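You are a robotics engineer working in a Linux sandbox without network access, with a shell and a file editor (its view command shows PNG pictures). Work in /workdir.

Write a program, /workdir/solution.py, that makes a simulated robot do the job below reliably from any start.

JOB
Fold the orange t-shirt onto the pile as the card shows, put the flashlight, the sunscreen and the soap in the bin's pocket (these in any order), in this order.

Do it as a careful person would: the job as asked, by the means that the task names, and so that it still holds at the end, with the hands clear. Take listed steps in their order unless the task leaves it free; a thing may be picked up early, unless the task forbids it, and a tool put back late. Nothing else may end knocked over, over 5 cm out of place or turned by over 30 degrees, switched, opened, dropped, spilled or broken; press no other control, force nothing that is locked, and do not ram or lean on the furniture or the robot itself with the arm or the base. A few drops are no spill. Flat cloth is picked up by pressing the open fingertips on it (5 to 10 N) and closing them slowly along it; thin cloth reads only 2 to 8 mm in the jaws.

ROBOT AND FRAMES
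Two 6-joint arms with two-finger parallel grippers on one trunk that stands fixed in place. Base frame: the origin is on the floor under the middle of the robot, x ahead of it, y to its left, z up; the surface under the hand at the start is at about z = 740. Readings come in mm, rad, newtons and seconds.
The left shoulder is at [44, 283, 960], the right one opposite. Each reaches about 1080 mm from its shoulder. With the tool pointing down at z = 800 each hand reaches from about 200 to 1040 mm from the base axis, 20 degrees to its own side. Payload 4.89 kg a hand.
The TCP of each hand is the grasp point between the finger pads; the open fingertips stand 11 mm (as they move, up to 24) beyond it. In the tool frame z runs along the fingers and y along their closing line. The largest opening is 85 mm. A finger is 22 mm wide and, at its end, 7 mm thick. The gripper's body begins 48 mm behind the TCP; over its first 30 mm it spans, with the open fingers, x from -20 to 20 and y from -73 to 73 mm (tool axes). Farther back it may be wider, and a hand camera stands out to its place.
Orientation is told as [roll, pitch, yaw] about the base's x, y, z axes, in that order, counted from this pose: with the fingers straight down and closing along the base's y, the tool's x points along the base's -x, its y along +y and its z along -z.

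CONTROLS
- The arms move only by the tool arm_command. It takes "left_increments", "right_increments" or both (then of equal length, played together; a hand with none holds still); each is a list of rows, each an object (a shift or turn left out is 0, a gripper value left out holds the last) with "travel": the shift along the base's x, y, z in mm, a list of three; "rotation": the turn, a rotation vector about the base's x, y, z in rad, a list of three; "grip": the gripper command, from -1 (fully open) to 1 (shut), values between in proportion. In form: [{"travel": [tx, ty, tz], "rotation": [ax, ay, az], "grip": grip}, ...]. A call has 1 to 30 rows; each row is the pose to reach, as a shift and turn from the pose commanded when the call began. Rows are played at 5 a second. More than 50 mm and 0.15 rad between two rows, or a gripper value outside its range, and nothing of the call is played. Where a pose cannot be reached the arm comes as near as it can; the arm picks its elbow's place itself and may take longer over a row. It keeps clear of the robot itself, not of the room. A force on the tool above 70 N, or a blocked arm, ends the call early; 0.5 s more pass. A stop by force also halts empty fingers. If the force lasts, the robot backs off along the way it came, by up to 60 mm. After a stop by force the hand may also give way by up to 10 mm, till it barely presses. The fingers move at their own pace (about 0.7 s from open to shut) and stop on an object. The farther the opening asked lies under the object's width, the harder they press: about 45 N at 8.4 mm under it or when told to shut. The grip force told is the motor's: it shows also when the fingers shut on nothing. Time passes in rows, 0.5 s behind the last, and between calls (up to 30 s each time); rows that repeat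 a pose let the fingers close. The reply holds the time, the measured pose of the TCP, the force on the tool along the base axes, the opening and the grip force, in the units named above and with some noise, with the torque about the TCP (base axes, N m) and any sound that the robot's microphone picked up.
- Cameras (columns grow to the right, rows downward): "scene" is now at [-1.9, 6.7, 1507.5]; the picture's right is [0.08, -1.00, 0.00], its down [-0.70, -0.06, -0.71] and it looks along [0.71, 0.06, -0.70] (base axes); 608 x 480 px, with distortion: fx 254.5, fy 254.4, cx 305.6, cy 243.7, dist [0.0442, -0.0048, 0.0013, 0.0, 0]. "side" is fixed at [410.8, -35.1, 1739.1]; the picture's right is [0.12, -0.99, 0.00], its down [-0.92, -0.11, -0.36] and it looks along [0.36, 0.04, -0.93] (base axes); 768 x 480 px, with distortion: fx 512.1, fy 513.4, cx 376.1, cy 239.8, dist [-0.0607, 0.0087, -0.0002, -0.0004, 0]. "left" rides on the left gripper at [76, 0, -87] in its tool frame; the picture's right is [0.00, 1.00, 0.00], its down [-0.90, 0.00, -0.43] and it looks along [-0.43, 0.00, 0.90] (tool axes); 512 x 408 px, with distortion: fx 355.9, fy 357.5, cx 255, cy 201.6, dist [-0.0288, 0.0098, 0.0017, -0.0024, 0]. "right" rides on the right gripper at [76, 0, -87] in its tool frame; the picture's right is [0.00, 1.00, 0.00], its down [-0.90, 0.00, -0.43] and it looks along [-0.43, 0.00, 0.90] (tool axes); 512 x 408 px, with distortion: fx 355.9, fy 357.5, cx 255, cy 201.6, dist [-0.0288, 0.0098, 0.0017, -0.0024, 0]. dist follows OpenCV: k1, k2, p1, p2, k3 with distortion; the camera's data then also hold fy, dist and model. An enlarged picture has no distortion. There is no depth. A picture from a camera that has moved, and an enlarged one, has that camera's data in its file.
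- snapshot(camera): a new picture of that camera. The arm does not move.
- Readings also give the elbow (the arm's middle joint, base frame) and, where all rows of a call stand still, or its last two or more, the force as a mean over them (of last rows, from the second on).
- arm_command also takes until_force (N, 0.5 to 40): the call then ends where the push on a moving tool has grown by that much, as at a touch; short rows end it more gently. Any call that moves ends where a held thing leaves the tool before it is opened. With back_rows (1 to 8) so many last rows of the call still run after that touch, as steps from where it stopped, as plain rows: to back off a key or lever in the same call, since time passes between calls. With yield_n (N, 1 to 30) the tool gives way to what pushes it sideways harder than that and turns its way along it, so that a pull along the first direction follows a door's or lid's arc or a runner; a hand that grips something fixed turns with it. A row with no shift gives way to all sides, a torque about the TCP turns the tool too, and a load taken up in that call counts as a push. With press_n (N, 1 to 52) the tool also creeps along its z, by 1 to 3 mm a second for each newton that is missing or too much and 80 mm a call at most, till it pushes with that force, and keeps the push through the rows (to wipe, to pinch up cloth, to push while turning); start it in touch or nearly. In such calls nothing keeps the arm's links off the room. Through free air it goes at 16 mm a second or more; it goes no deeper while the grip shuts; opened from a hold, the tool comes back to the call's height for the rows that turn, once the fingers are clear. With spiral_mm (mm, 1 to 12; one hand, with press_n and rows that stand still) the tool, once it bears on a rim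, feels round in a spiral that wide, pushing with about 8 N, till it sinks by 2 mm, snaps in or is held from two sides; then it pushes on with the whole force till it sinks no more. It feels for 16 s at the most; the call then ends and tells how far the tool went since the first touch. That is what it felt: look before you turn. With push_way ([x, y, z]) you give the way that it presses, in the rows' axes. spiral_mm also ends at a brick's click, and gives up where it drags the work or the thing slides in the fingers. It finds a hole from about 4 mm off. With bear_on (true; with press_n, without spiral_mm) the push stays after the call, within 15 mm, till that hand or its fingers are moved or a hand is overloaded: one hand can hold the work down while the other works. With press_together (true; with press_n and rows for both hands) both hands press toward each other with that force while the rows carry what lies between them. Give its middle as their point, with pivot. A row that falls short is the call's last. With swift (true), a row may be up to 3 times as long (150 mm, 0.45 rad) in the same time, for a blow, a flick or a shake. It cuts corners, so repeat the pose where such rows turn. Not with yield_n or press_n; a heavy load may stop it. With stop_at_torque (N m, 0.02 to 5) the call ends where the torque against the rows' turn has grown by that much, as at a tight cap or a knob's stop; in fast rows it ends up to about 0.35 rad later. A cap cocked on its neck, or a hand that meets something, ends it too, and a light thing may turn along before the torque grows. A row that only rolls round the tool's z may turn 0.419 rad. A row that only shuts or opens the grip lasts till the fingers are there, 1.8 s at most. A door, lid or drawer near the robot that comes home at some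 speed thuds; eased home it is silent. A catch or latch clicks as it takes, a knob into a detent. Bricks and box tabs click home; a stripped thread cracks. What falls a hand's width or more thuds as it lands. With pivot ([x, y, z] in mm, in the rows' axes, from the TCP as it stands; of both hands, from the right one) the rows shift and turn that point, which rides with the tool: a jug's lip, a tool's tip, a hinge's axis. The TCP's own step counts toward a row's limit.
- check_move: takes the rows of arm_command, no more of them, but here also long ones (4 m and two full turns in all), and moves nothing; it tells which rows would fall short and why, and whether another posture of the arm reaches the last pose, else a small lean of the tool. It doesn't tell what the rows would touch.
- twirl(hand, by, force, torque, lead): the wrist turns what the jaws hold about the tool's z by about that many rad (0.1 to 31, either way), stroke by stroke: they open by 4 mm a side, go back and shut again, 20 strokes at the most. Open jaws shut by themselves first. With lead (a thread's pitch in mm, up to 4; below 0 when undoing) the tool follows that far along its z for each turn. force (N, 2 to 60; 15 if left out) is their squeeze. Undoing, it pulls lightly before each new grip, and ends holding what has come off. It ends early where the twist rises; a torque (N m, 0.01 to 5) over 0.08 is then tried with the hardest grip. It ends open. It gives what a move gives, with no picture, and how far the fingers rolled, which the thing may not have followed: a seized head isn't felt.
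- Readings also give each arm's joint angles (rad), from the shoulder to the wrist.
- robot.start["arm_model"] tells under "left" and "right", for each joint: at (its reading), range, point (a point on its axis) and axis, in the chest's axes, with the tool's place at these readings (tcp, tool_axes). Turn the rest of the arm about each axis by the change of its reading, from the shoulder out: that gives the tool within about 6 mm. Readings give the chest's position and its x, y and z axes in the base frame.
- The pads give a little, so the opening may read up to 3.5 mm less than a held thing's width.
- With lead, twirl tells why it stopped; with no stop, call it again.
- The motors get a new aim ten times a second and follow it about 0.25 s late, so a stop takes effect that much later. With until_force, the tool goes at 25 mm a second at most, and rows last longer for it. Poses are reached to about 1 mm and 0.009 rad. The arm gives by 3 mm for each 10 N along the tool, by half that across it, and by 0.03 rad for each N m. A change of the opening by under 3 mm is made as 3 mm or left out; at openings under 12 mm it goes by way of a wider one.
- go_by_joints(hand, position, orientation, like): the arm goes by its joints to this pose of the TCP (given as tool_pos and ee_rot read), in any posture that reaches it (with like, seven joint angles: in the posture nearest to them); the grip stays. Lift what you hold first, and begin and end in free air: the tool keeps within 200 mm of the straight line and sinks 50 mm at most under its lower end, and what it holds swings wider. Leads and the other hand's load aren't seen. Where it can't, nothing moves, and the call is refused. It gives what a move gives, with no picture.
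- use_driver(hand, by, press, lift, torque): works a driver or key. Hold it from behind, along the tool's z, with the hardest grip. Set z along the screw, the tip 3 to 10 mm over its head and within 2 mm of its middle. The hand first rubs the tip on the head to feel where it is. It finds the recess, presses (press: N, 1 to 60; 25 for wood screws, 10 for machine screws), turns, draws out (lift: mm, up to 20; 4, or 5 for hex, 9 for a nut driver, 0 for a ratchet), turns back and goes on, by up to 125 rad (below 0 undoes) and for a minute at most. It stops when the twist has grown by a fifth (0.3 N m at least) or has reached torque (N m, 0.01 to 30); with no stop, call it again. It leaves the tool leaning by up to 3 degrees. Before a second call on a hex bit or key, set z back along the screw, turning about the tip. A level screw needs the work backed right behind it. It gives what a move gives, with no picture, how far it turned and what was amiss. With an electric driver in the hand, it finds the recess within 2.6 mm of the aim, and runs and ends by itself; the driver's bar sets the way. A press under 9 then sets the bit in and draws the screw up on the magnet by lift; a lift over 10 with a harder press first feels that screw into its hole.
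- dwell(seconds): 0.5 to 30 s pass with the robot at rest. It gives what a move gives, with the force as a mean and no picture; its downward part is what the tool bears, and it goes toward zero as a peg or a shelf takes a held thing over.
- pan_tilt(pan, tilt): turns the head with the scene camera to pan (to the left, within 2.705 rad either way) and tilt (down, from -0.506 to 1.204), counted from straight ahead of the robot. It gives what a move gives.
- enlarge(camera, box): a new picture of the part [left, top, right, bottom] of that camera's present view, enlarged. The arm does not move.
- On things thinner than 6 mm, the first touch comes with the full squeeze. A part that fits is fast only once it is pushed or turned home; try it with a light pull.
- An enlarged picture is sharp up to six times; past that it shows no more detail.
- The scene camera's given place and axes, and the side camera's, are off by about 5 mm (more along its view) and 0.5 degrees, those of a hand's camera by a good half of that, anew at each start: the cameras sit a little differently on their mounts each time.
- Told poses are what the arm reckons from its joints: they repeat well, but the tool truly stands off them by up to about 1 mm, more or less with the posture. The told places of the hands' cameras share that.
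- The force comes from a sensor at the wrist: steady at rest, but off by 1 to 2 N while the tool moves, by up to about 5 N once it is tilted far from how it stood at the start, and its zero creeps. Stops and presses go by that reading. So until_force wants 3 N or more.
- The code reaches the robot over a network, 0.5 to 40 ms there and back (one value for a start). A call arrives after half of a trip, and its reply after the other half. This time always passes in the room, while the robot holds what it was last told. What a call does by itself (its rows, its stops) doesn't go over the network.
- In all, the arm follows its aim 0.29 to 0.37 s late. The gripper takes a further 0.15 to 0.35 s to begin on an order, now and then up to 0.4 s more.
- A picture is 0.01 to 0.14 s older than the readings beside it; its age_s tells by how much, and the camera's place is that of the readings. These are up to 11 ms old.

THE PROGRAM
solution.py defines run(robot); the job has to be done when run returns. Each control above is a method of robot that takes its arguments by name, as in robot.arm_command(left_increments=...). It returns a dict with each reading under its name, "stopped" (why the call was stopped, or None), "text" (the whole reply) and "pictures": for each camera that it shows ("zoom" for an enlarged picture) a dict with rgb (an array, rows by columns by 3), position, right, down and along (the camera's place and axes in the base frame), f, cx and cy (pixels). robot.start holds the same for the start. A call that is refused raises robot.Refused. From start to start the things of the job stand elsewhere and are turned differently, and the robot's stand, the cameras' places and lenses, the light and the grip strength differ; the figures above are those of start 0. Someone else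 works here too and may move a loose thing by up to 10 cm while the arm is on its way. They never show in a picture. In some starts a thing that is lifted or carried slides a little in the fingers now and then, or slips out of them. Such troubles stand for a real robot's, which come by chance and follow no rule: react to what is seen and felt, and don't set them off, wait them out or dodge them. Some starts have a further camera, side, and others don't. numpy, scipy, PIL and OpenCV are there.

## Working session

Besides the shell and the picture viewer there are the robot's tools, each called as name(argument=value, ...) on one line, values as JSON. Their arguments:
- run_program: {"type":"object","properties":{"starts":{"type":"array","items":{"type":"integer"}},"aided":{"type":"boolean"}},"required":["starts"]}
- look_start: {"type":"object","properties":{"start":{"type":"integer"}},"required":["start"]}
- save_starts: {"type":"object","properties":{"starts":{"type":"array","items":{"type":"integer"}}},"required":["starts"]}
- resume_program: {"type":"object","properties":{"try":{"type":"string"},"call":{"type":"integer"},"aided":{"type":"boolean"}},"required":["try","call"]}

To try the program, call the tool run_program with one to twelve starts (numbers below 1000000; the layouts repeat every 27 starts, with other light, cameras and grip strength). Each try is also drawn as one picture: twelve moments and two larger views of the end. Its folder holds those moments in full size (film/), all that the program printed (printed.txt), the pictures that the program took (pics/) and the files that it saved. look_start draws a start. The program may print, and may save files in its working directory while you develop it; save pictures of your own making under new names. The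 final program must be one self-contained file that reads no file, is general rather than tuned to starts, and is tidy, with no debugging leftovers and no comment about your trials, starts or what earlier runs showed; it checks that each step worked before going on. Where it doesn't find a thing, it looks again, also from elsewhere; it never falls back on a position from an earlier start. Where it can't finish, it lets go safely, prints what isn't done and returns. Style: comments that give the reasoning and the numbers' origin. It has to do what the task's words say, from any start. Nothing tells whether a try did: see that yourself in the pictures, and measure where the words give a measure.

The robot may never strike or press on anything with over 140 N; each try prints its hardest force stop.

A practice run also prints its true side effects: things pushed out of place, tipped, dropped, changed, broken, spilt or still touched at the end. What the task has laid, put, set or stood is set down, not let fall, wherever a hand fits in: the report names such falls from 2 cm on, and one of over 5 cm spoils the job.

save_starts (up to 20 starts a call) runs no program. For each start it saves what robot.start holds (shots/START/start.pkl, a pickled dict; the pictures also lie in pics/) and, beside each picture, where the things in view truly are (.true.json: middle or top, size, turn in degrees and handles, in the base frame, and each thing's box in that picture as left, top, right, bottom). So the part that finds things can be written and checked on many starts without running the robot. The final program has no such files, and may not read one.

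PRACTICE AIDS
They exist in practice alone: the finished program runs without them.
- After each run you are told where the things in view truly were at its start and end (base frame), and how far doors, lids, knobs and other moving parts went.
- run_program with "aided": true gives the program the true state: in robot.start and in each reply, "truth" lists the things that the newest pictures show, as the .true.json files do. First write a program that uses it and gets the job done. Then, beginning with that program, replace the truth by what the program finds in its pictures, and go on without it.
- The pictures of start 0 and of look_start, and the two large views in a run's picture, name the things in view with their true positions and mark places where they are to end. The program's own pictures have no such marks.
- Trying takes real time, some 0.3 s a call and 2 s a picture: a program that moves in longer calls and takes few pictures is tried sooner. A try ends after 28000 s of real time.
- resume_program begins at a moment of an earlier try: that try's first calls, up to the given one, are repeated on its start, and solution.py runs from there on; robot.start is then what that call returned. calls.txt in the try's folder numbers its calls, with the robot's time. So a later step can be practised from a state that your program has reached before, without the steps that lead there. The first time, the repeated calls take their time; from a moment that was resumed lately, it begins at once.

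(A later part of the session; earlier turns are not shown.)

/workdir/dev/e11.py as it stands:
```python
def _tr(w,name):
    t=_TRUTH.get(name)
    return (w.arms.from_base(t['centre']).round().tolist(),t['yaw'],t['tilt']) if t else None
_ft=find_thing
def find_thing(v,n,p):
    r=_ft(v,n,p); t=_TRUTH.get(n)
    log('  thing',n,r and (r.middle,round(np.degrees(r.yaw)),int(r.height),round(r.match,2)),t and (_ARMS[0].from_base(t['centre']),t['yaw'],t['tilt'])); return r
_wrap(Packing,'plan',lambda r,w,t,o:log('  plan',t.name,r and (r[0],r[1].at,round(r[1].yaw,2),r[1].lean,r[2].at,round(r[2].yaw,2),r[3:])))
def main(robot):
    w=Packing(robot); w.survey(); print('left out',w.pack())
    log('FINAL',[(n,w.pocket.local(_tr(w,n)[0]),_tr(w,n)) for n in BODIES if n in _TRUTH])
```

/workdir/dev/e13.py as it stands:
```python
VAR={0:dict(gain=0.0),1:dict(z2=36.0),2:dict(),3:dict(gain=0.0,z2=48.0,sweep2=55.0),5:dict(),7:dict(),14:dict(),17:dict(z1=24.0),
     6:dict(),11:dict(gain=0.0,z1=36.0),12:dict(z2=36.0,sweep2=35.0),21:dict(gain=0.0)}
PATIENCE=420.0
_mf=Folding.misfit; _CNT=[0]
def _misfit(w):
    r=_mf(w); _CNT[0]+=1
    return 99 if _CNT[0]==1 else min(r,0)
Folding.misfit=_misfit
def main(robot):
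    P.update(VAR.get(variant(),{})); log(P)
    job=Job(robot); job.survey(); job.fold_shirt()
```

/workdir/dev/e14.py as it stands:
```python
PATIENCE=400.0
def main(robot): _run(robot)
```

```bash
cd /workdir/dev; wc -l p*.py hooks.py mock.py e14.py e13.py e11.py; cat p1_base.py
```

```text
   411 p1_base.py
   338 p2_vision.py
   276 p3_work.py
   478 p4_shirt.py
   176 p5_items.py
    19 p6_run.py
    12 pl.py
    85 hooks.py
    64 mock.py
     2 e14.py
    11 e13.py
    11 e11.py
  1883 total
import itertools

import numpy as np
import cv2
from scipy import ndimage, optimize
from scipy.spatial.transform import Rotation

HANDS = ("left", "right")
OTHER = {"left": "right", "right": "left"}
SIDE = {"left": 1.0, "right": -1.0}


class Trouble(Exception):
    """A step did not work out; the caller may try it anew."""


def vec(*v):
    return np.array(v, float)


def unit(v):
    v = np.asarray(v, float)
    return v / max(np.linalg.norm(v), 1e-9)


def heading(a):
    return vec(np.cos(a), np.sin(a))


def angle(v):
    return float(np.arctan2(v[1], v[0]))


def perp(v):
    return vec(-v[1], v[0])


def wrap(a, period=2 * np.pi):
    return (a + period / 2) % period - period / 2


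def dist(a, b):
    return float(np.linalg.norm(np.asarray(a, float) - b))


def turn2(a):
    return np.array([[np.cos(a), -np.sin(a)], [np.sin(a), np.cos(a)]])


def turn3(a):
    return Rotation.from_rotvec([0, 0, a]).as_matrix()


# ----------------------------------------------------------------------------------------------
# Arms. All places are in the table's frame: x from its front edge inward, y to the left, z up
# from its top.
# ----------------------------------------------------------------------------------------------

TOOL_DOWN = np.diag([-1.0, 1.0, -1.0])
TIP = 24.0                        # the shut fingertips stand this far beyond the TCP
FAST, BRISK = 600.0, 400.0        # mm/s for an empty hand, and for one that carries the shirt
CAMERA = vec(76, 0, -87)          # the hand camera, in the tool's frame


def tip_length(opening):
    """The fingertips swing on 57 mm links: 24 mm beyond the TCP when shut, 11 mm when open."""
    return TIP - 57.0 + np.sqrt(57.0 ** 2 - (opening / 2 - 6.0) ** 2)


class Pose:
    """Where the shut fingertips are, the yaw of the hand, and its lean: a level vector towards
    where the fingers point, as long as their angle from the vertical. At yaw 0 the jaws close
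    along y and the camera is on the -x side."""

    def __init__(self, at, yaw=0.0, lean=(0.0, 0.0)):
        self.at, self.yaw, self.lean = np.array(at, float), float(yaw), np.array(lean, float)

    @property
    def axes(self):
        return Rotation.from_rotvec([self.lean[1], -self.lean[0], 0]).as_matrix() @ turn3(self.yaw) @ TOOL_DOWN

    @property
    def tcp(self):
        return self.at - TIP * self.axes[:, 2]

    def hull(self, opening):
        """Points on the fingers, which thicken from 7 mm at the tip to the body's 73 mm from the
        middle when open, on the wrist behind them, and on the camera."""
        tip = tip_length(opening)
        fingers = [(x, side * (opening / 2 + out), z) for x in (-12, 12) for side in (-1, 1)
                   for out, z in ((0, tip), (8, tip), (12, tip - 22), (22, tip - 40), (31, -48))]
        wrist = [(*(42 * heading(a)), -78) for a in np.arange(8) * np.pi / 4]
        camera = [(x, y, z) for x in (55, 80, 105) for y in (-25, 0, 25) for z in (-110, -65)]
        return self.tcp + np.array(fingers + wrist + camera) @ self.axes.T

    def moved(self, dx=0.0, dy=0.0, dz=0.0):
        return Pose(self.at + (dx, dy, dz), self.yaw, self.lean)

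    def to(self, xy=None, z=None):
        return Pose([*(self.at[:2] if xy is None else xy[:2]), self.at[2] if z is None else z], self.yaw, self.lean)

    def towards(self, other, s):
        return Pose(self.at + s * (other.at - self.at), self.yaw + s * (other.yaw - self.yaw),
                    self.lean + s * (other.lean - self.lean))

    @staticmethod
    def of(tcp, axes, near_yaw):
        z = axes[:, 2]
        lean = unit(z[:2]) * np.arccos(np.clip(-z[2], -1, 1))
        upright = Rotation.from_rotvec([-lean[1], lean[0], 0]).as_matrix() @ axes @ TOOL_DOWN
        return Pose(tcp + TIP * z, near_yaw + wrap(angle(upright[:, 0]) - near_yaw), lean)


class Arms:
    """Moves the hands along lists of poses and knows what they can reach."""

    # From robot.start["arm_model"]: upper arm plus forearm 817 mm, the wrist 134 mm to the inner
    # side and 100 mm on, the TCP 242 mm from the wrist, the wrist's first joint within 4.76 rad
    # and its last within 3.05 rad. The limits here keep a margin.
    UPPER, FOREARM, OFFSET, WRIST, TOOL = 425.0, 392.0, 134.0, 100.0, 242.0
    STRETCH, BEND, ROLL = 803.0, 4.68, 2.9
    TRUNK = 200.0         # a low forearm has to end this far ahead of the arm's foot to clear the trunk
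    HOUSING = 70.0        # radius of the wrist's housings, with 10 mm to spare
    # The table as a flight of steps, each given by its upper front left corner: its top, the bin
    # with the pile, and the things to the right of the bin.
    STEPS = ((0, 2000, 0), (0, 0, 46), (20, -290, 96))

    def __init__(self, robot):
        self.robot = robot
        self.reply = robot.start
        self.origin, self.yaw = vec(0, 0, 740), 0.0
        self.wall = np.inf
        self.aim = {}
        self.set_frame(self.origin, 0.0)

    def set_frame(self, origin, yaw):
        self.origin, self.yaw, self.turn = np.array(origin, float), yaw, turn3(yaw)
        chest = np.array(self.robot.start["chest position"])
        self.foot = {h: self.from_base(chest + self.robot.start["arm_model"][h]["point"][0]) for h in HANDS}
        self.ahead = self.turn.T @ vec(1, 0, 0)
        for hand in HANDS:
            self.aim[hand] = self.measured(hand)

    def from_base(self, p):
        return self.turn.T @ (np.asarray(p, float) - self.origin)

    def to_base(self, p):
        return self.turn @ np.asarray(p, float) + self.origin

    def measured(self, hand):
        axes = self.turn.T @ Rotation.from_euler("xyz", self.reply[hand + "_ee_rot"]).as_matrix() @ TOOL_DOWN
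        tcp = self.from_base(self.reply[hand + "_tool_pos"])
        return Pose.of(tcp, axes, self.arm_plane(hand, tcp - self.TOOL * axes[:, 2]))

    def force(self, hand):
        return self.turn.T @ np.array(self.reply[hand + "_force"])

    def opening(self, hand):
        return self.reply[hand + "_grip_width"]

    def arm_plane(self, hand, wrist):
        """The heading of the upright plane in which the arm bends."""
        x, y = np.moveaxis(wrist[..., :2] - self.foot[hand][:2], -1, 0)
        return np.arctan2(y, x) + SIDE[hand] * np.arcsin(np.minimum(1.0, self.OFFSET / np.hypot(x, y)))

    def reaches(self, hand, at, yaw, lean):
        """Whether the arm reaches these poses, with its forearm clear of the trunk, of the wall on
        the left and of what stands on the table. The arguments may be arrays of poses."""
        lean = np.asarray(lean, float)
        tilt = np.linalg.norm(lean, axis=-1, keepdims=True)
        along = np.concatenate([lean * np.sinc(tilt / np.pi), -np.cos(tilt)], -1)
        wrist = at - (self.TOOL + TIP) * along
        plane = self.arm_plane(hand, wrist)
        across = np.stack([-np.sin(plane), np.cos(plane), 0 * plane], -1)
        link = np.cross(along, across)
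        square = np.linalg.norm(link, axis=-1)      # near 0 the wrist's first and last axes line up
        link = link / square[..., None]
        end = wrist - self.WRIST * link + SIDE[hand] * self.OFFSET * across
        arm = end - self.foot[hand]
        span = np.linalg.norm(arm, axis=-1)
        out = np.stack([np.cos(plane), np.sin(plane), 0 * plane], -1)
        forearm = np.arctan2((arm * out).sum(-1), arm[..., 2]) + np.arccos(np.clip(
            (self.FOREARM ** 2 + span ** 2 - self.UPPER ** 2) / (2 * self.FOREARM * span), -1, 1))
        bend = forearm + np.arctan2((along * out).sum(-1), -along[..., 2])
        # The link, set upright again with the hand, points where the last joint reads 0.
        zero = link[..., :2] + link[..., 2:] * along[..., :2] / (1 - along[..., 2:])
        roll = yaw - plane - wrap(np.arctan2(zero[..., 1], zero[..., 0]) - plane)
        good = ((span > 230) & (span < self.STRETCH) & (np.abs(roll) < self.ROLL) & (square > 0.45) & (bend < self.BEND)
                & ((arm @ self.ahead > self.TRUNK) | (arm[..., 2] > 60))
                & (np.maximum(end[..., 1], wrist[..., 1]) + self.HOUSING + 15 < self.wall))
        forearm = np.sin(forearm)[..., None] * out + np.cos(forearm)[..., None] * vec(0, 0, 1)
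        for back, radius in ((0, self.HOUSING), (120, 55), (240, 55)):
            for corner in self.STEPS:
                good &= np.linalg.norm(np.maximum((end - back * forearm - corner) * (-1, 1, 1), 0), axis=-1) > radius
        return good

    def balls(self, hand, pose):
        """The arm as a chain of balls: their middles and radii, with the room that the robot's own
        check leaves between its arms."""
        along, foot = pose.axes[:, 2], self.foot[hand]
        wrist = pose.tcp - self.TOOL * along
        across = vec(*perp(heading(self.arm_plane(hand, wrist))), 0)
        inner = -SIDE[hand] * self.OFFSET * across
        bend = wrist - self.WRIST * unit(np.cross(along, across))
        end = bend - inner
        span = dist(end, foot)
        part = (self.UPPER ** 2 - self.FOREARM ** 2 + span ** 2) / (2 * span)
        elbow = foot + part * unit(end - foot) + np.sqrt(max(self.UPPER ** 2 - part ** 2, 0)) * np.cross(unit(end - foot), across)
        links = ((foot + inner, elbow + inner, 85), (elbow + inner, elbow, 85), (elbow, end, 68), (end, bend, 62),
                 (bend, wrist, 62), (wrist, pose.tcp - 60 * along, 60), (pose.tcp - 60 * along, pose.at, 30),
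                 (pose.tcp - 87 * along, pose.tcp + pose.axes @ CAMERA, 40))
        return (np.concatenate([np.linspace(a, b, 9) for a, b, _ in links]), np.repeat([r for _, _, r in links], 9))

    def room(self, hand, pose, other=None):
        """The gap between this arm and the other one, which stands where it is unless told."""
        (a, ra), (b, rb) = self.balls(hand, pose), self.balls(OTHER[hand], other or self.aim[OTHER[hand]])
        return (np.linalg.norm(a[:, None] - b, axis=-1) - ra[:, None] - rb).min()

    def leaning(self, hand, at, yaw, most=1.2, least=0.0):
        """The pose at this place that leans least, or None if there is none."""
        at = np.asarray(at, float)
        out = angle(at - self.foot[hand]) + vec(0, 0.4, -0.4, 0.8, -0.8, 1.2, -1.2)
        leans = (np.arange(least, most + 0.01, 0.04)[:, None, None] * heading(out).T).reshape(-1, 2)
        good = self.reaches(hand, at, yaw, leans)
        return Pose(at, yaw, leans[np.argmax(good)]) if good.any() else None

    def nearest(self, hand, at, yaw, most=1.2, least=0.0):
        """As leaning, but a place out of reach is drawn in towards the arm."""
        at = np.array(at, float)
        for _ in range(40):
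            pose = self.leaning(hand, at, yaw, most, least)
            if pose:
                return pose
            at[:2] += 12 * unit(self.foot[hand][:2] - at[:2])
        raise Trouble("the %s arm cannot reach %s" % (hand, at.round()))

    def poses(self, places, yaws, leans, level=False):
        """Poses at these places and yaws, for one hand or both, that the arms reach without meeting,
        leaning as nearly as they can as asked; None if there are none. With level, a hand adds
        lean only about the line between its fingertips."""
        grid = np.arange(-1.4, 1.41, 0.1)
        free = np.stack(np.meshgrid(grid, grid), -1).reshape(-1, 2)
        options = []
        for hand, place in places.items():
            tried = leans[hand] + (np.arange(-0.85, 0.86, 0.05)[:, None] * heading(yaws[hand]) if level else free)
            tried = tried[(np.linalg.norm(tried, axis=1) < (0.9 if level else 1.45))
                          & self.reaches(hand, place, yaws[hand], tried)]
            cost = np.sum((tried - leans[hand]) ** 2, axis=1)
            options.append([(cost[k], Pose(place, yaws[hand], tried[k])) for k in np.argsort(cost)[:40]])
        for choice in sorted(itertools.product(*options), key=lambda choice: sum(cost for cost, _ in choice))[:400]:
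            poses = {hand: pose for hand, (_, pose) in zip(places, choice)}
            # Hands that come down on the table need room on the way there too.
            if len(poses) == 1 or all(self.room("left", poses["left"].moved(dz=a), poses["right"].moved(dz=b)) > 8
                                      for a, b in ((0, 0), (70, 0), (0, 70))[:3 if level else 1]):
                return poses
        return None

    def call(self, name, **args):
        try:
            reply = getattr(self.robot, name)(**args)
        except self.robot.Refused as refusal:
            raise Trouble("%s was refused: %s" % (name, refusal))
        if "left_tool_pos" in reply:
            self.reply = reply
        return reply

    def play(self, rows, **options):
        """rows: hand -> list of (pose, opening or None), one for each fifth of a second."""
        for first in range(0, len(next(iter(rows.values()))), 30):
            args = {}
            for hand, steps in rows.items():
                start, out = self.aim[hand], []
                for pose, opening in steps[first:first + 30]:
                    row = {"travel": (self.turn @ (pose.tcp - start.tcp)).tolist(),
                           "rotation": (self.turn @ Rotation.from_matrix(pose.axes @ start.axes.T).as_rotvec()).tolist()}
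                    if opening is not None:
                        row["grip"] = float(np.clip(1 - opening / 42.5, -1, 1))
                    out.append(row)
                args[hand + "_increments"] = out
            stopped = self.call("arm_command", **args, **options)["stopped"]
            # Rows count from the commanded pose, which is not told: carry it along, and take the
            # reading instead after a stop, a shortfall, or for a hand at rest and free.
            for hand in HANDS:
                now = self.measured(hand)
                if hand in rows:
                    self.aim[hand] = rows[hand][first:first + 30][-1][0]
                    if stopped or dist(now.at, self.aim[hand].at) > 25:
                        self.aim[hand] = now
                elif np.linalg.norm(self.force(hand)) < 2:
                    self.aim[hand] = now
            if stopped:
                return stopped
        return None

    def rows(self, paths, speed):
        """The rows for these paths, and whether they have to be swift."""
        last = {h: self.aim[h] for h in paths}
        rows = {h: [] for h in paths}
        swift = False
        for k in range(max(len(p) for p in paths.values())):
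            goal, count = {}, 1
            for hand, path in paths.items():
                point = path[min(k, len(path) - 1)]
                pose, opening, pace = (*point, speed)[:3] if isinstance(point, tuple) else (point, None, speed)
                goal[hand] = pose, opening
                spin = np.hypot(pose.yaw - last[hand].yaw, dist(pose.lean, last[hand].lean))
                # A plain row may go 50 mm and 0.15 rad, a swift one three times that.
                count = max(count, int(np.ceil((dist(pose.at, last[hand].at) + 12 * spin) / (pace / 5))),
                            int(np.ceil(spin / (0.13 if pace <= 225 else min(0.4, pace / 1500)))))
                swift = swift or pace > 225
            for hand, (pose, opening) in goal.items():
                rows[hand] += [(last[hand].towards(pose, (i + 1) / count), opening) for i in range(count)]
                last[hand] = pose
        return rows, swift

    def move(self, paths, speed=225.0, **options):
        """paths: hand -> waypoints, each a pose or (pose, opening[, speed]); the waypoints of two
        hands are passed together. Speeds are in mm/s. Returns why it was stopped, if it was."""
        rows, swift = self.rows(paths, speed)
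        return self.play(rows, **options, **({"swift": True} if swift else {}))

    def travel(self, paths):
        """Moves empty hands fast: together, or one after the other where the arms would meet."""
        def gap(stages):
            now, least = dict(self.aim), 0.0
            for stage in stages:
                for row in zip(*self.rows(stage, FAST)[0].values()):
                    now.update((hand, pose) for hand, (pose, _) in zip(stage, row))
                    least = min(least, self.room("left", now["left"], now["right"]))
            return least

        plans = [[paths]] + [[{h: paths[h]} for h in order if h in paths] for order in (HANDS, HANDS[::-1])]
        for stage in max(plans, key=gap):
            stopped = self.move(stage, FAST)
            if stopped:
                raise Trouble("a move was stopped: %s" % stopped)

    def go(self, hand, *path, **options):
        return self.move({hand: path}, **options)

    def picture(self, camera):
        return View(self.call("snapshot", camera=camera)["pictures"][camera], self)

    def close_up(self, target):
        """Turns the head to this place and enlarges the middle of its picture."""
        head = self.robot.start["pictures"]["scene"]
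        x, y, z = self.to_base(target) - head["position"]
        self.call("pan_tilt", pan=angle((x, y)), tilt=float(np.arctan2(-z, np.hypot(x, y))))
        box = (head["cx"], head["cy"]) * 2 + head["f"] * vec(-0.3, -0.26, 0.3, 0.26)
        return View(self.call("enlarge", camera="scene", box=[int(v) for v in box])["pictures"]["zoom"], self)


class View:
    """A picture and its camera, in the table's frame."""

    def __init__(self, shot, arms):
        self.rgb = np.ascontiguousarray(shot["rgb"])
        self.position = arms.from_base(shot["position"])
        self.axes = np.array([arms.turn.T @ np.asarray(shot[k], float) for k in ("right", "down", "along")])
        self.lens = np.array([[shot["f"], 0, shot["cx"]], [0, shot.get("fy") or shot["f"], shot["cy"]], [0, 0, 1]])
        self.dist = np.zeros(5) if shot.get("dist") is None else np.asarray(shot["dist"], float)

    def project(self, points):
        x, y, z = np.moveaxis((np.asarray(points, float) - self.position) @ self.axes.T, -1, 0)
        x, y = x / np.maximum(z, 1), y / np.maximum(z, 1)
        k1, k2, p1, p2, k3 = self.dist
        r2 = np.minimum(x * x + y * y, 3.0)
        gain = 1 + r2 * (k1 + r2 * (k2 + r2 * k3))
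        x, y = x * gain + 2 * p1 * x * y + p2 * (r2 + 2 * x * x), y * gain + p1 * (r2 + 2 * y * y) + 2 * p2 * x * y
        return np.stack([x, y], -1) * self.lens[[0, 1], [0, 1]] + self.lens[:2, 2]

    def sample(self, image, places, z):
        """What an image that lies over this picture shows at a grid of places, at the heights z."""
        pixels = self.project(np.dstack([places, np.broadcast_to(z, places.shape[:2])])).astype(np.float32)
        return cv2.remap(image.astype(np.float32), pixels[..., 0], pixels[..., 1], cv2.INTER_LINEAR)

    def rays(self, pixels):
        flat = cv2.undistortPoints(np.asarray(pixels, float).reshape(-1, 1, 2), self.lens, self.dist)[:, 0]
        return np.column_stack([flat, np.ones(len(flat))]) @ self.axes

    def on_plane(self, pixels, z):
        rays = self.rays(pixels)
        return (self.position + rays * ((z - self.position[2]) / np.minimum(rays[:, 2:], -1e-3)))[:, :2]


class Plan:
    """A view redrawn as seen from straight above, for things at height z. Rows run along x and
    columns along y."""

    def __init__(self, view, low, high, z=0.0, step=2.0):
        self.low, self.step = np.array(low, float), step
        x, y = np.meshgrid(np.arange(low[0], high[0], step), np.arange(low[1], high[1], step), indexing="ij")
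        self.xy = np.stack([x, y], -1)
        self.pixels = view.project(np.stack([x, y, np.full_like(x, z)], -1)).astype(np.float32)
        self.rgb = self.sample(view.rgb)
        self.seen = self.sample(np.full(view.rgb.shape[:2], 255, np.uint8)) == 255

    def sample(self, image):
        return cv2.remap(image, self.pixels[..., 0], self.pixels[..., 1], cv2.INTER_LINEAR)

    def at(self, image, points, order=1):
        index = (np.asarray(points, float) - self.low) / self.step
        return ndimage.map_coordinates(image.astype(np.float32), np.moveaxis(index, -1, 0), order=order, mode="nearest")

    def outline(self, mask):
        """The outline of the mask's largest part, anticlockwise seen from above."""
        found = cv2.findContours(mask.astype(np.uint8), cv2.RETR_EXTERNAL, cv2.CHAIN_APPROX_NONE)[0]
        points = max(found, key=cv2.contourArea)[:, 0, ::-1] * self.step + self.low
        return points if cv2.contourArea(points.astype(np.float32), True) > 0 else points[::-1]
```

```bash
cd /workdir/dev; cat p2_vision.py
```

```text
# ----------------------------------------------------------------------------------------------
# Seeing
# ----------------------------------------------------------------------------------------------

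TABLE_TINT = vec(0.08, -0.19)     # log(red / green) and log(blue / green) of the table top
TABLE_WIDTH = 1235.0              # its left edge stands at a wall
BIN = vec(400.0, 265.0)           # length and width at the rim
PILE = vec(229.0, 189.0)          # length and width of the folded shirts in it
RIM, PILE_TOP = 36.0, 46.0


class Tints:
    """Colours as log ratios to green. They hardly change with shade, and the camera's cast is
    taken out by way of the table, which then reads 0, 0."""

    def __init__(self, rgb, blur=0.8):
        light = np.log(cv2.GaussianBlur(rgb.astype(np.float32), (0, 0), blur) + 4)
        self.light = light[..., 1]
        red, blue = light[..., 0] - self.light, light[..., 2] - self.light
        top = (np.hypot(red - TABLE_TINT[0], blue - TABLE_TINT[1]) < 0.12) & (self.light > 4.4)
        cast = (np.median(red[top]), np.median(blue[top])) if top.sum() > 200 else TABLE_TINT
        self.red, self.blue = red - cast[0], blue - cast[1]
        self.table_light = np.median(self.light[top]) if top.sum() > 200 else 5.1

    # Thresholds lie about half way between the table and the thing: the shirt reads (0.48, -0.36),
    # the pile (-0.35, -0.19) and the bin (-0.53, 0.50).
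    @property
    def orange(self):
        return (self.red > 0.24) & (self.blue < 0.02) & (self.red - self.blue > 0.36)

    @property
    def green(self):
        return (self.red < -0.18) & (self.blue < 0.1)

    @property
    def bin_blue(self):
        return (self.red < -0.25) & (self.blue > 0.25)


def opened(mask, size=3):
    return cv2.morphologyEx(mask.astype(np.uint8), cv2.MORPH_OPEN, np.ones((size, size), np.uint8)) > 0


def closed(mask, size):
    disc = cv2.getStructuringElement(cv2.MORPH_ELLIPSE, (size, size))
    return cv2.morphologyEx(mask.astype(np.uint8), cv2.MORPH_CLOSE, disc) > 0


def largest(mask):
    labels, count = ndimage.label(mask)
    return labels == 1 + np.argmax(np.bincount(labels.ravel())[1:]) if count else mask


class Box:
    """A rectangle: its middle, the heading of its length, and its length and width."""

    def __init__(self, middle, yaw=0.0, size=(0, 0)):
        self.middle, self.yaw, self.size = np.array(middle, float), float(yaw), np.array(size, float)

    @staticmethod
    def around(points, near_yaw=0.0):
        middle, size, degrees = cv2.minAreaRect(np.asarray(points, np.float32))
        yaw = near_yaw + wrap(np.radians(degrees) - near_yaw, np.pi / 2)
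        return Box(middle, yaw, size if abs(np.cos(yaw - np.radians(degrees))) > 0.5 else size[::-1])

    def towards(self, other, s):
        return Box(self.middle + s * (other.middle - self.middle), self.yaw + s * (other.yaw - self.yaw))

    def local(self, points):
        return (np.asarray(points, float)[..., :2] - self.middle) @ turn2(self.yaw)

    def place(self, points):
        return self.middle + np.asarray(points, float) @ turn2(self.yaw).T

    @property
    def corners(self):
        return self.place(np.array([[-1, -1], [1, -1], [1, 1], [-1, 1]]) * self.size / 2)

    def clearance(self, points):
        """How far the points lie outside; negative inside."""
        over = np.abs(self.local(points)) - self.size / 2
        return np.linalg.norm(np.maximum(over, 0), axis=-1) + np.minimum(over.max(-1), 0)


def find_pile(view, low=(0, -450), high=(600, 150)):
    """The outline of the green pile, or None. Seen from aslant, the outline has its near part low
    down and its far part, which tapers, half way up: 16 mm above the table on average."""
    plan = Plan(view, low, high, 16.0)
    mask = largest(opened(plan.sample(Tints(view.rgb).green.astype(np.float32)) > 0.5, 5))
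    return plan.outline(mask) if mask.sum() * plan.step ** 2 > 15000 else None


def find_bin(view, pile_middle):
    """The rim of the bin that the pile lies in, or None unless it is seen whole."""
    plan = Plan(view, pile_middle - 330, pile_middle + 330, RIM)
    tints = Tints(view.rgb)
    mask = largest(opened(plan.sample((tints.bin_blue | tints.green).astype(np.float32)) > 0.5))
    if not mask.any():
        return None
    box = Box.around(plan.outline(mask))
    # On a side that faces the camera, the outline is the wall's foot and not its rim.
    camera, sides = box.local(view.position), np.outer((-1, 1), box.size / 2)
    sides += ((camera - sides) * sides > 0) * (sides - camera) * RIM / (view.position[2] - RIM)
    return Box(box.place(sides.mean(0)), box.yaw, BIN) if np.all(np.abs(sides[1] - sides[0] - BIN) < 25) else None


def fold_setback(view, pile):
    """How far the orange shirt's fold lies behind the near edge of the pile, seen from the front.
    Where it hangs down so far that it hides the pile's foot, -25 is returned."""
    tints, edges = Tints(view.rgb), []
    grid = pile.place(np.dstack(np.meshgrid(np.arange(-190.0, 0), np.arange(-60.0, 61))))
    for colour, z in ((tints.orange, PILE_TOP), (tints.green, 4.0)):
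        mask = opened(view.sample(colour, grid, z) > 0.5)
        edges.append(np.where(mask.any(1), mask.argmax(1), np.nan))
    if np.isnan(edges[0]).mean() > 0.5:
        raise Trouble("the shirt is not on the pile")
    return -25.0 if np.isnan(edges[0] - edges[1]).mean() > 0.5 else np.nanmedian(edges[0] - edges[1])


def hanging_offset(view, pile, x):
    """How far the lower end of the folded shirt, which hangs at x in the pile's frame, is to the
    left of the pile. Both are measured in one picture, so that the camera's error drops out."""
    tints, middles = Tints(view.rgb), []
    along, across = np.meshgrid(np.arange(160.0), np.arange(-140.0, 141))
    for colour, ahead, z in ((tints.green, along - 170, 25.0), (tints.orange, x + 0 * along, along + 90)):
        mask = largest(opened(view.sample(colour, pile.place(np.dstack([ahead, across])), z) > 0.5, 5))
        if mask.sum() < 5000:
            return 0.0
        # The corners are round, so the sides count from 30 mm behind the edge.
        sides = mask[:, int(np.median(mask[mask.any(1)].argmax(1))) + 30:][:, :30]
        middles.append(np.median(sides.argmax(0) - sides[::-1].argmax(0)) / 2)
    return middles[1] - middles[0]


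def relief(views, pile):
    """The heights of what lies on the pile, in a 2 mm grid: at each place, the level at which these
    views show the same grain. Places where they agree at no level are left out."""
    grid = pile.place(np.dstack(np.meshgrid(np.arange(-100, 91, 2.0), np.arange(-80, 81, 2.0))))
    lights = [np.log(view.rgb[..., :2].mean(-1, np.float32) + 4) for view in views]
    grains = [ndimage.gaussian_filter(light, 0.8) - ndimage.gaussian_filter(light, 6) for light in lights]

    def likeness(a, b):
        ab, aa, bb = (ndimage.gaussian_filter(product, 5) for product in (a * b, a * a, b * b))
        return ab / np.sqrt(aa * bb + 1e-9)

    levels = np.arange(0, 75, 1.5)
    scores = np.array([np.mean([likeness(*pair) for pair in itertools.combinations(
        [view.sample(grain, grid, PILE_TOP + z) for view, grain in zip(views, grains)], 2)], 0) for z in levels])
    return levels[scores.argmax(0)][scores.max(0) > min(0.6, np.median(scores.max(0)))]


def find_edge(view, point, yaws, gaps, span):
    """A table edge: the line with a heading out of yaws, a distance out of gaps short of the point,
    where the dark floor gives way to the bright top most clearly. span is the part of the line that
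    is looked at. Returns the heading across the edge, the distance and the mean step in brightness."""
    fine = gaps[1] - gaps[0]
    plan = Plan(view, point - 300 * fine, point + 300 * fine, 0.0, fine)
    tints = Tints(view.rgb)
    light, seen = plan.sample(tints.light), ndimage.binary_erosion(plan.seen, iterations=3)
    top = plan.sample((np.hypot(tints.red, tints.blue) < 0.12).astype(np.float32))
    along = np.arange(span[0], span[1], 10.0)
    best = (0.0, 0.0, 0.0)
    for yaw in yaws:
        line = point - gaps[:, None, None] * heading(yaw) + along[:, None] * perp(heading(yaw))
        inner, outer = line + 2 * fine * heading(yaw), line - 2 * fine * heading(yaw)
        step = np.clip(plan.at(light, inner) - plan.at(light, outer), 0, 1.5) * plan.at(top, inner)
        score = (step * plan.at(seen, outer, 0)).mean(1)
        if score.max() > best[2]:
            best = (yaw, gaps[np.argmax(score)], score.max())
    return best


# The shirt lying flat, measured in a picture of it: along from the middle of its hem, and across.
LENGTH, NECK, HALF_BODY = 441.0, 428.0, 152.0
HALF_FOLDED = 92.0                # side folds this far from its middle make it as wide as the pile
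HALF_SHIRT = [(0, HALF_BODY), (257, HALF_BODY), (243, 195), (333, 245), (396, 128), (LENGTH, 49), (NECK, 0)]
# Points on its outline, without the sleeves, which lie as they fall.
SEAMS = np.concatenate([np.linspace(a, b, int(dist(a, b) / 12) + 2) * (1, side)
                        for line in ([(0, 0), (0, HALF_BODY), (227, HALF_BODY)], [(NECK, 0), (LENGTH, 49), (410, 100)])
                        for a, b in zip(line, line[1:]) for side in (1, -1)])


class Cloth:
    """The orange shirt as one view shows it, taken to lie at height z."""

    def __init__(self, view, z=3.0):
        self.plan = Plan(view, (-160, -460), (600, 720), z)
        orange = largest(closed(opened(self.plan.sample(Tints(view.rgb).orange.astype(np.float32)) > 0.5), 5))
        self.mask = ndimage.binary_fill_holes(orange)
        self.area = self.mask.sum() * self.plan.step ** 2
        if self.area < 4000:
            raise Trouble("the shirt is not in view")
        # The print on the chest leaves holes of some 3000 mm2 in the orange.
        self.print = self.plan.xy[self.mask & ~orange]
        self.print_shows = len(self.print) * self.plan.step ** 2 > 900
        self.points = self.plan.xy[self.mask]
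        self.outline = self.plan.outline(self.mask)
        self.whole = bool(self.plan.seen[ndimage.binary_dilation(self.mask, iterations=2)].all())

    def inner(self, margin):
        """Its points that lie this far from its outline, or those that lie farthest from it."""
        depth = self.plan.step * ndimage.distance_transform_edt(self.mask)
        return self.plan.xy[depth >= min(margin, depth.max())]

    def tip(self, score, reach=35.0):
        """The point of the outline that scores best, and the direction from it into the cloth."""
        ring = np.roll(self.outline, -int(np.argmax(score)), 0)
        far = np.linalg.norm(ring - ring[0], axis=1) > reach
        ahead, behind = ring[np.argmax(far)] - ring[0], ring[::-1][np.argmax(far[::-1])] - ring[0]
        return ring[0], heading(angle(ahead) + (angle(behind) - angle(ahead)) % (2 * np.pi) / 2)

    def edge(self, frame, way, at, band=8.0):
        """How far the cloth reaches in a direction (one of the frame's axes, either way), at this
        place on the frame's other axis."""
        local = frame.local(self.outline)
        near = np.abs(local[:, int(way[0] != 0)] - at) < band
        return (local[near] @ way).max() if near.any() else -np.inf

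    def lie(self):
        """Roughly how a shirt lies that is nearly open, whichever way it points: the frame of the flat
        shirt that covers it best. None if less than three quarters of its 138000 mm2 show."""
        if self.area < 104000:
            return None
        flat, zero = np.zeros((800, 800), np.uint8), vec(180, 400)
        cv2.fillPoly(flat, [(zero + np.multiply(HALF_SHIRT + [(0, 0)], (1, side)))[:, ::-1].astype(np.int32) for side in (1, -1)], 1)
        outside = np.minimum(ndimage.distance_transform_edt(1 - flat), 40)
        points = self.points[::len(self.points) // 400]
        middles = np.array(list(itertools.product(np.arange(150, 331, 10), np.arange(-80, 81, 10))))
        fits = []
        for yaw in np.arange(-24, 24) * np.pi / 24:
            frame = Box(points.mean(0), yaw)
            index = (frame.local(points) + middles[:, None] + zero).astype(int).clip(0, 799)
            cost = outside[index[..., 0], index[..., 1]].mean(1)
            fits.append((cost.min(), Box(frame.place(-middles[np.argmin(cost)]), yaw)))
        return min(fits, key=lambda fit: fit[0])[1]

    def body(self, yaws, folded=(), start=0.0):
        """Fits the flat shirt's outline, beginning at each of these headings. Its left (1) or right (-1)
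        side may be folded in, and what lies short of start out of view. Returns its frame, from the
        hem's middle towards the collar, and how far each point of SEAMS lies inside."""
        right, left = (side * (HALF_FOLDED if side in folded else HALF_BODY) for side in (-1, 1))
        seams = SEAMS[SEAMS[:, 0] >= start].clip((0, right), (LENGTH, left))
        depth = self.plan.step * (ndimage.distance_transform_edt(self.mask) - ndimage.distance_transform_edt(~self.mask))

        def misfit(p):
            return self.plan.at(depth, Box(p[:2], p[2] / 200).place(seams))

        def slopes(p):
            return np.column_stack([(misfit(p + step) - misfit(p - step)) / 4 for step in 2 * np.eye(3)])

        fits = [optimize.least_squares(misfit, [*(self.points.mean(0) - (230 + start / 2) * heading(yaw)), 200 * yaw],
                                       slopes, loss="cauchy", f_scale=8) for yaw in yaws]
        best = min(fits, key=lambda fit: fit.cost).x
        return Box(best[:2], wrap(best[2] / 200)), misfit(best)


# The small things: the size of the coloured body, its length first, and how far its long edges are
# rounded off. The sunscreen's white cap, 22 mm across, makes it 94 mm long.
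BODIES = {"sunscreen": ((71, 44, 26), 4), "soap": ((84, 52, 28), 2), "flashlight": ((90, 30, 30), 9)}
CAP = np.array([(*(11 * heading(a)), z) for a in np.arange(12) * np.pi / 6 for z in (71, 94)])


class Thing(Box):
    """A small thing's footprint, its height, and the part of its picture that these explain."""

    def __init__(self, name, middle, yaw, size, height, match=1.0):
        super().__init__(middle, yaw, size)
        self.name, self.height, self.match = name, height, match
        self.fallen = name == "sunscreen" and height < 94


def thing_outline(view, name, pile):
    """The outline of the thing's colour, as cast on the table from the camera, or None. It is
    sought from the bin rightwards, but not on the pile, where the shirt's print has such colours."""
    tints = Tints(view.rgb)
    # The soap reads (0.35, 0.70), the sunscreen (0.14, -0.7 to -1.2) and the flashlight (1.45, -0.13).
    mask = {"soap": (tints.red > 0.14) & (tints.blue > 0.33),
            "sunscreen": (tints.blue < -0.36) & (tints.red > -0.05) & (tints.red < 0.3),
            "flashlight": (tints.red + tints.blue > 0.45) & (np.abs(tints.blue + 0.2) < 0.3)}[name]
    parts = []
    for contour in cv2.findContours(opened(mask).astype(np.uint8), cv2.RETR_EXTERNAL, cv2.CHAIN_APPROX_SIMPLE)[0]:
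        outline = view.on_plane(contour[:, 0], 0.0).astype(np.float32)
        x, y = outline.mean(0)
        if -100 < x < 650 and -800 < y < 10 and pile.clearance(view.on_plane(contour[:, 0], 70.0).mean(0)) > 0:
            parts.append(outline)
    main = max(parts, key=cv2.contourArea, default=None)
    if main is None or cv2.contourArea(main) < 300:
        return None
    if name != "flashlight":
        return main
    # A black grip parts its red head from its red tail.
    return cv2.convexHull(np.concatenate([part for part in parts if dist(part.mean(0), main.mean(0)) < 85]))[:, 0]


def find_thing(view, name, pile):
    """Draws the thing lying on each of its faces and turned every way, and returns what covers its
    outline best; None if it is not in view."""
    outline = thing_outline(view, name, pile)
    if outline is None:
        return None
    camera, low = view.position, outline.min(0) - 60

    def drawn(shape, *hiding):
        image = np.zeros((np.ptp(outline, axis=0).astype(int) + 120)[::-1], np.uint8)
        for points in (shape, *hiding):
            cv2.fillPoly(image, [np.round(8 * (points - low)).astype(np.int32)], int(points is shape), shift=3)
        moments = cv2.moments(image)
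        return image, vec(moments["m10"], moments["m01"]) / max(moments["m00"], 1)

    def cast(box, corners):
        points = camera[:2] + (box.place(corners[:, :2]) - camera[:2]) * camera[2] / (camera[2] - corners[:, 2:])
        return cv2.convexHull(points.astype(np.float32))[:, 0]

    seen, middle = drawn(outline)
    size, round_by = BODIES[name]
    fits = []
    for order in ((0, 1, 2), (1, 2, 0), (0, 2, 1)):
        length, width, height = np.take(size, order)
        capped = name == "sunscreen" and order[2] == 0
        box, blur = Box(middle + low), 0.0
        for box.yaw in np.radians(np.arange(0, 180, 3)):
            for _ in range(2 if box.yaw else 6):
                body = np.array([np.multiply(signs, (np.subtract(size, cut) / 2 + blur)) for signs in
                                 itertools.product((-1, 1), repeat=3) for cut in ((0, 2 * round_by, 0), (0, 0, 2 * round_by))])
                image, found = drawn(cast(box, body[:, order] + (0, 0, height / 2)), *[cast(box, CAP)] * capped)
                box.middle = box.middle + (middle - found) * (1 - height / 2 / camera[2])
                # Blur makes a strong colour spread, by up to 2 mm.
                blur = np.clip(blur + 8 * (1 - image.sum() / seen.sum()), -1, 2)
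            fits.append(Thing(name, box.middle, box.yaw, (length, width), 94 if capped else height,
                              np.sum(image & seen) / np.sum(image | seen)))
    # The way in which it stands as a rule gets the benefit of the doubt.
    thing = max(fits, key=lambda fit: fit.match + 0.08 * (fit.height == (94 if name == "sunscreen" else size[2])))
    if thing.fallen:
        # It is taken to point towards its cap: the end at which the picture is whiter.
        white = view.sample(ndimage.gaussian_filter(view.rgb.min(-1), 1.5), thing.place([[(-48, 0), (48, 0)]]), 25.0)
        thing.yaw += np.pi * (white[0, 0] > white[0, 1])
        thing.middle, thing.size[0] = thing.place((11.5, 0)), 94
    return thing
```

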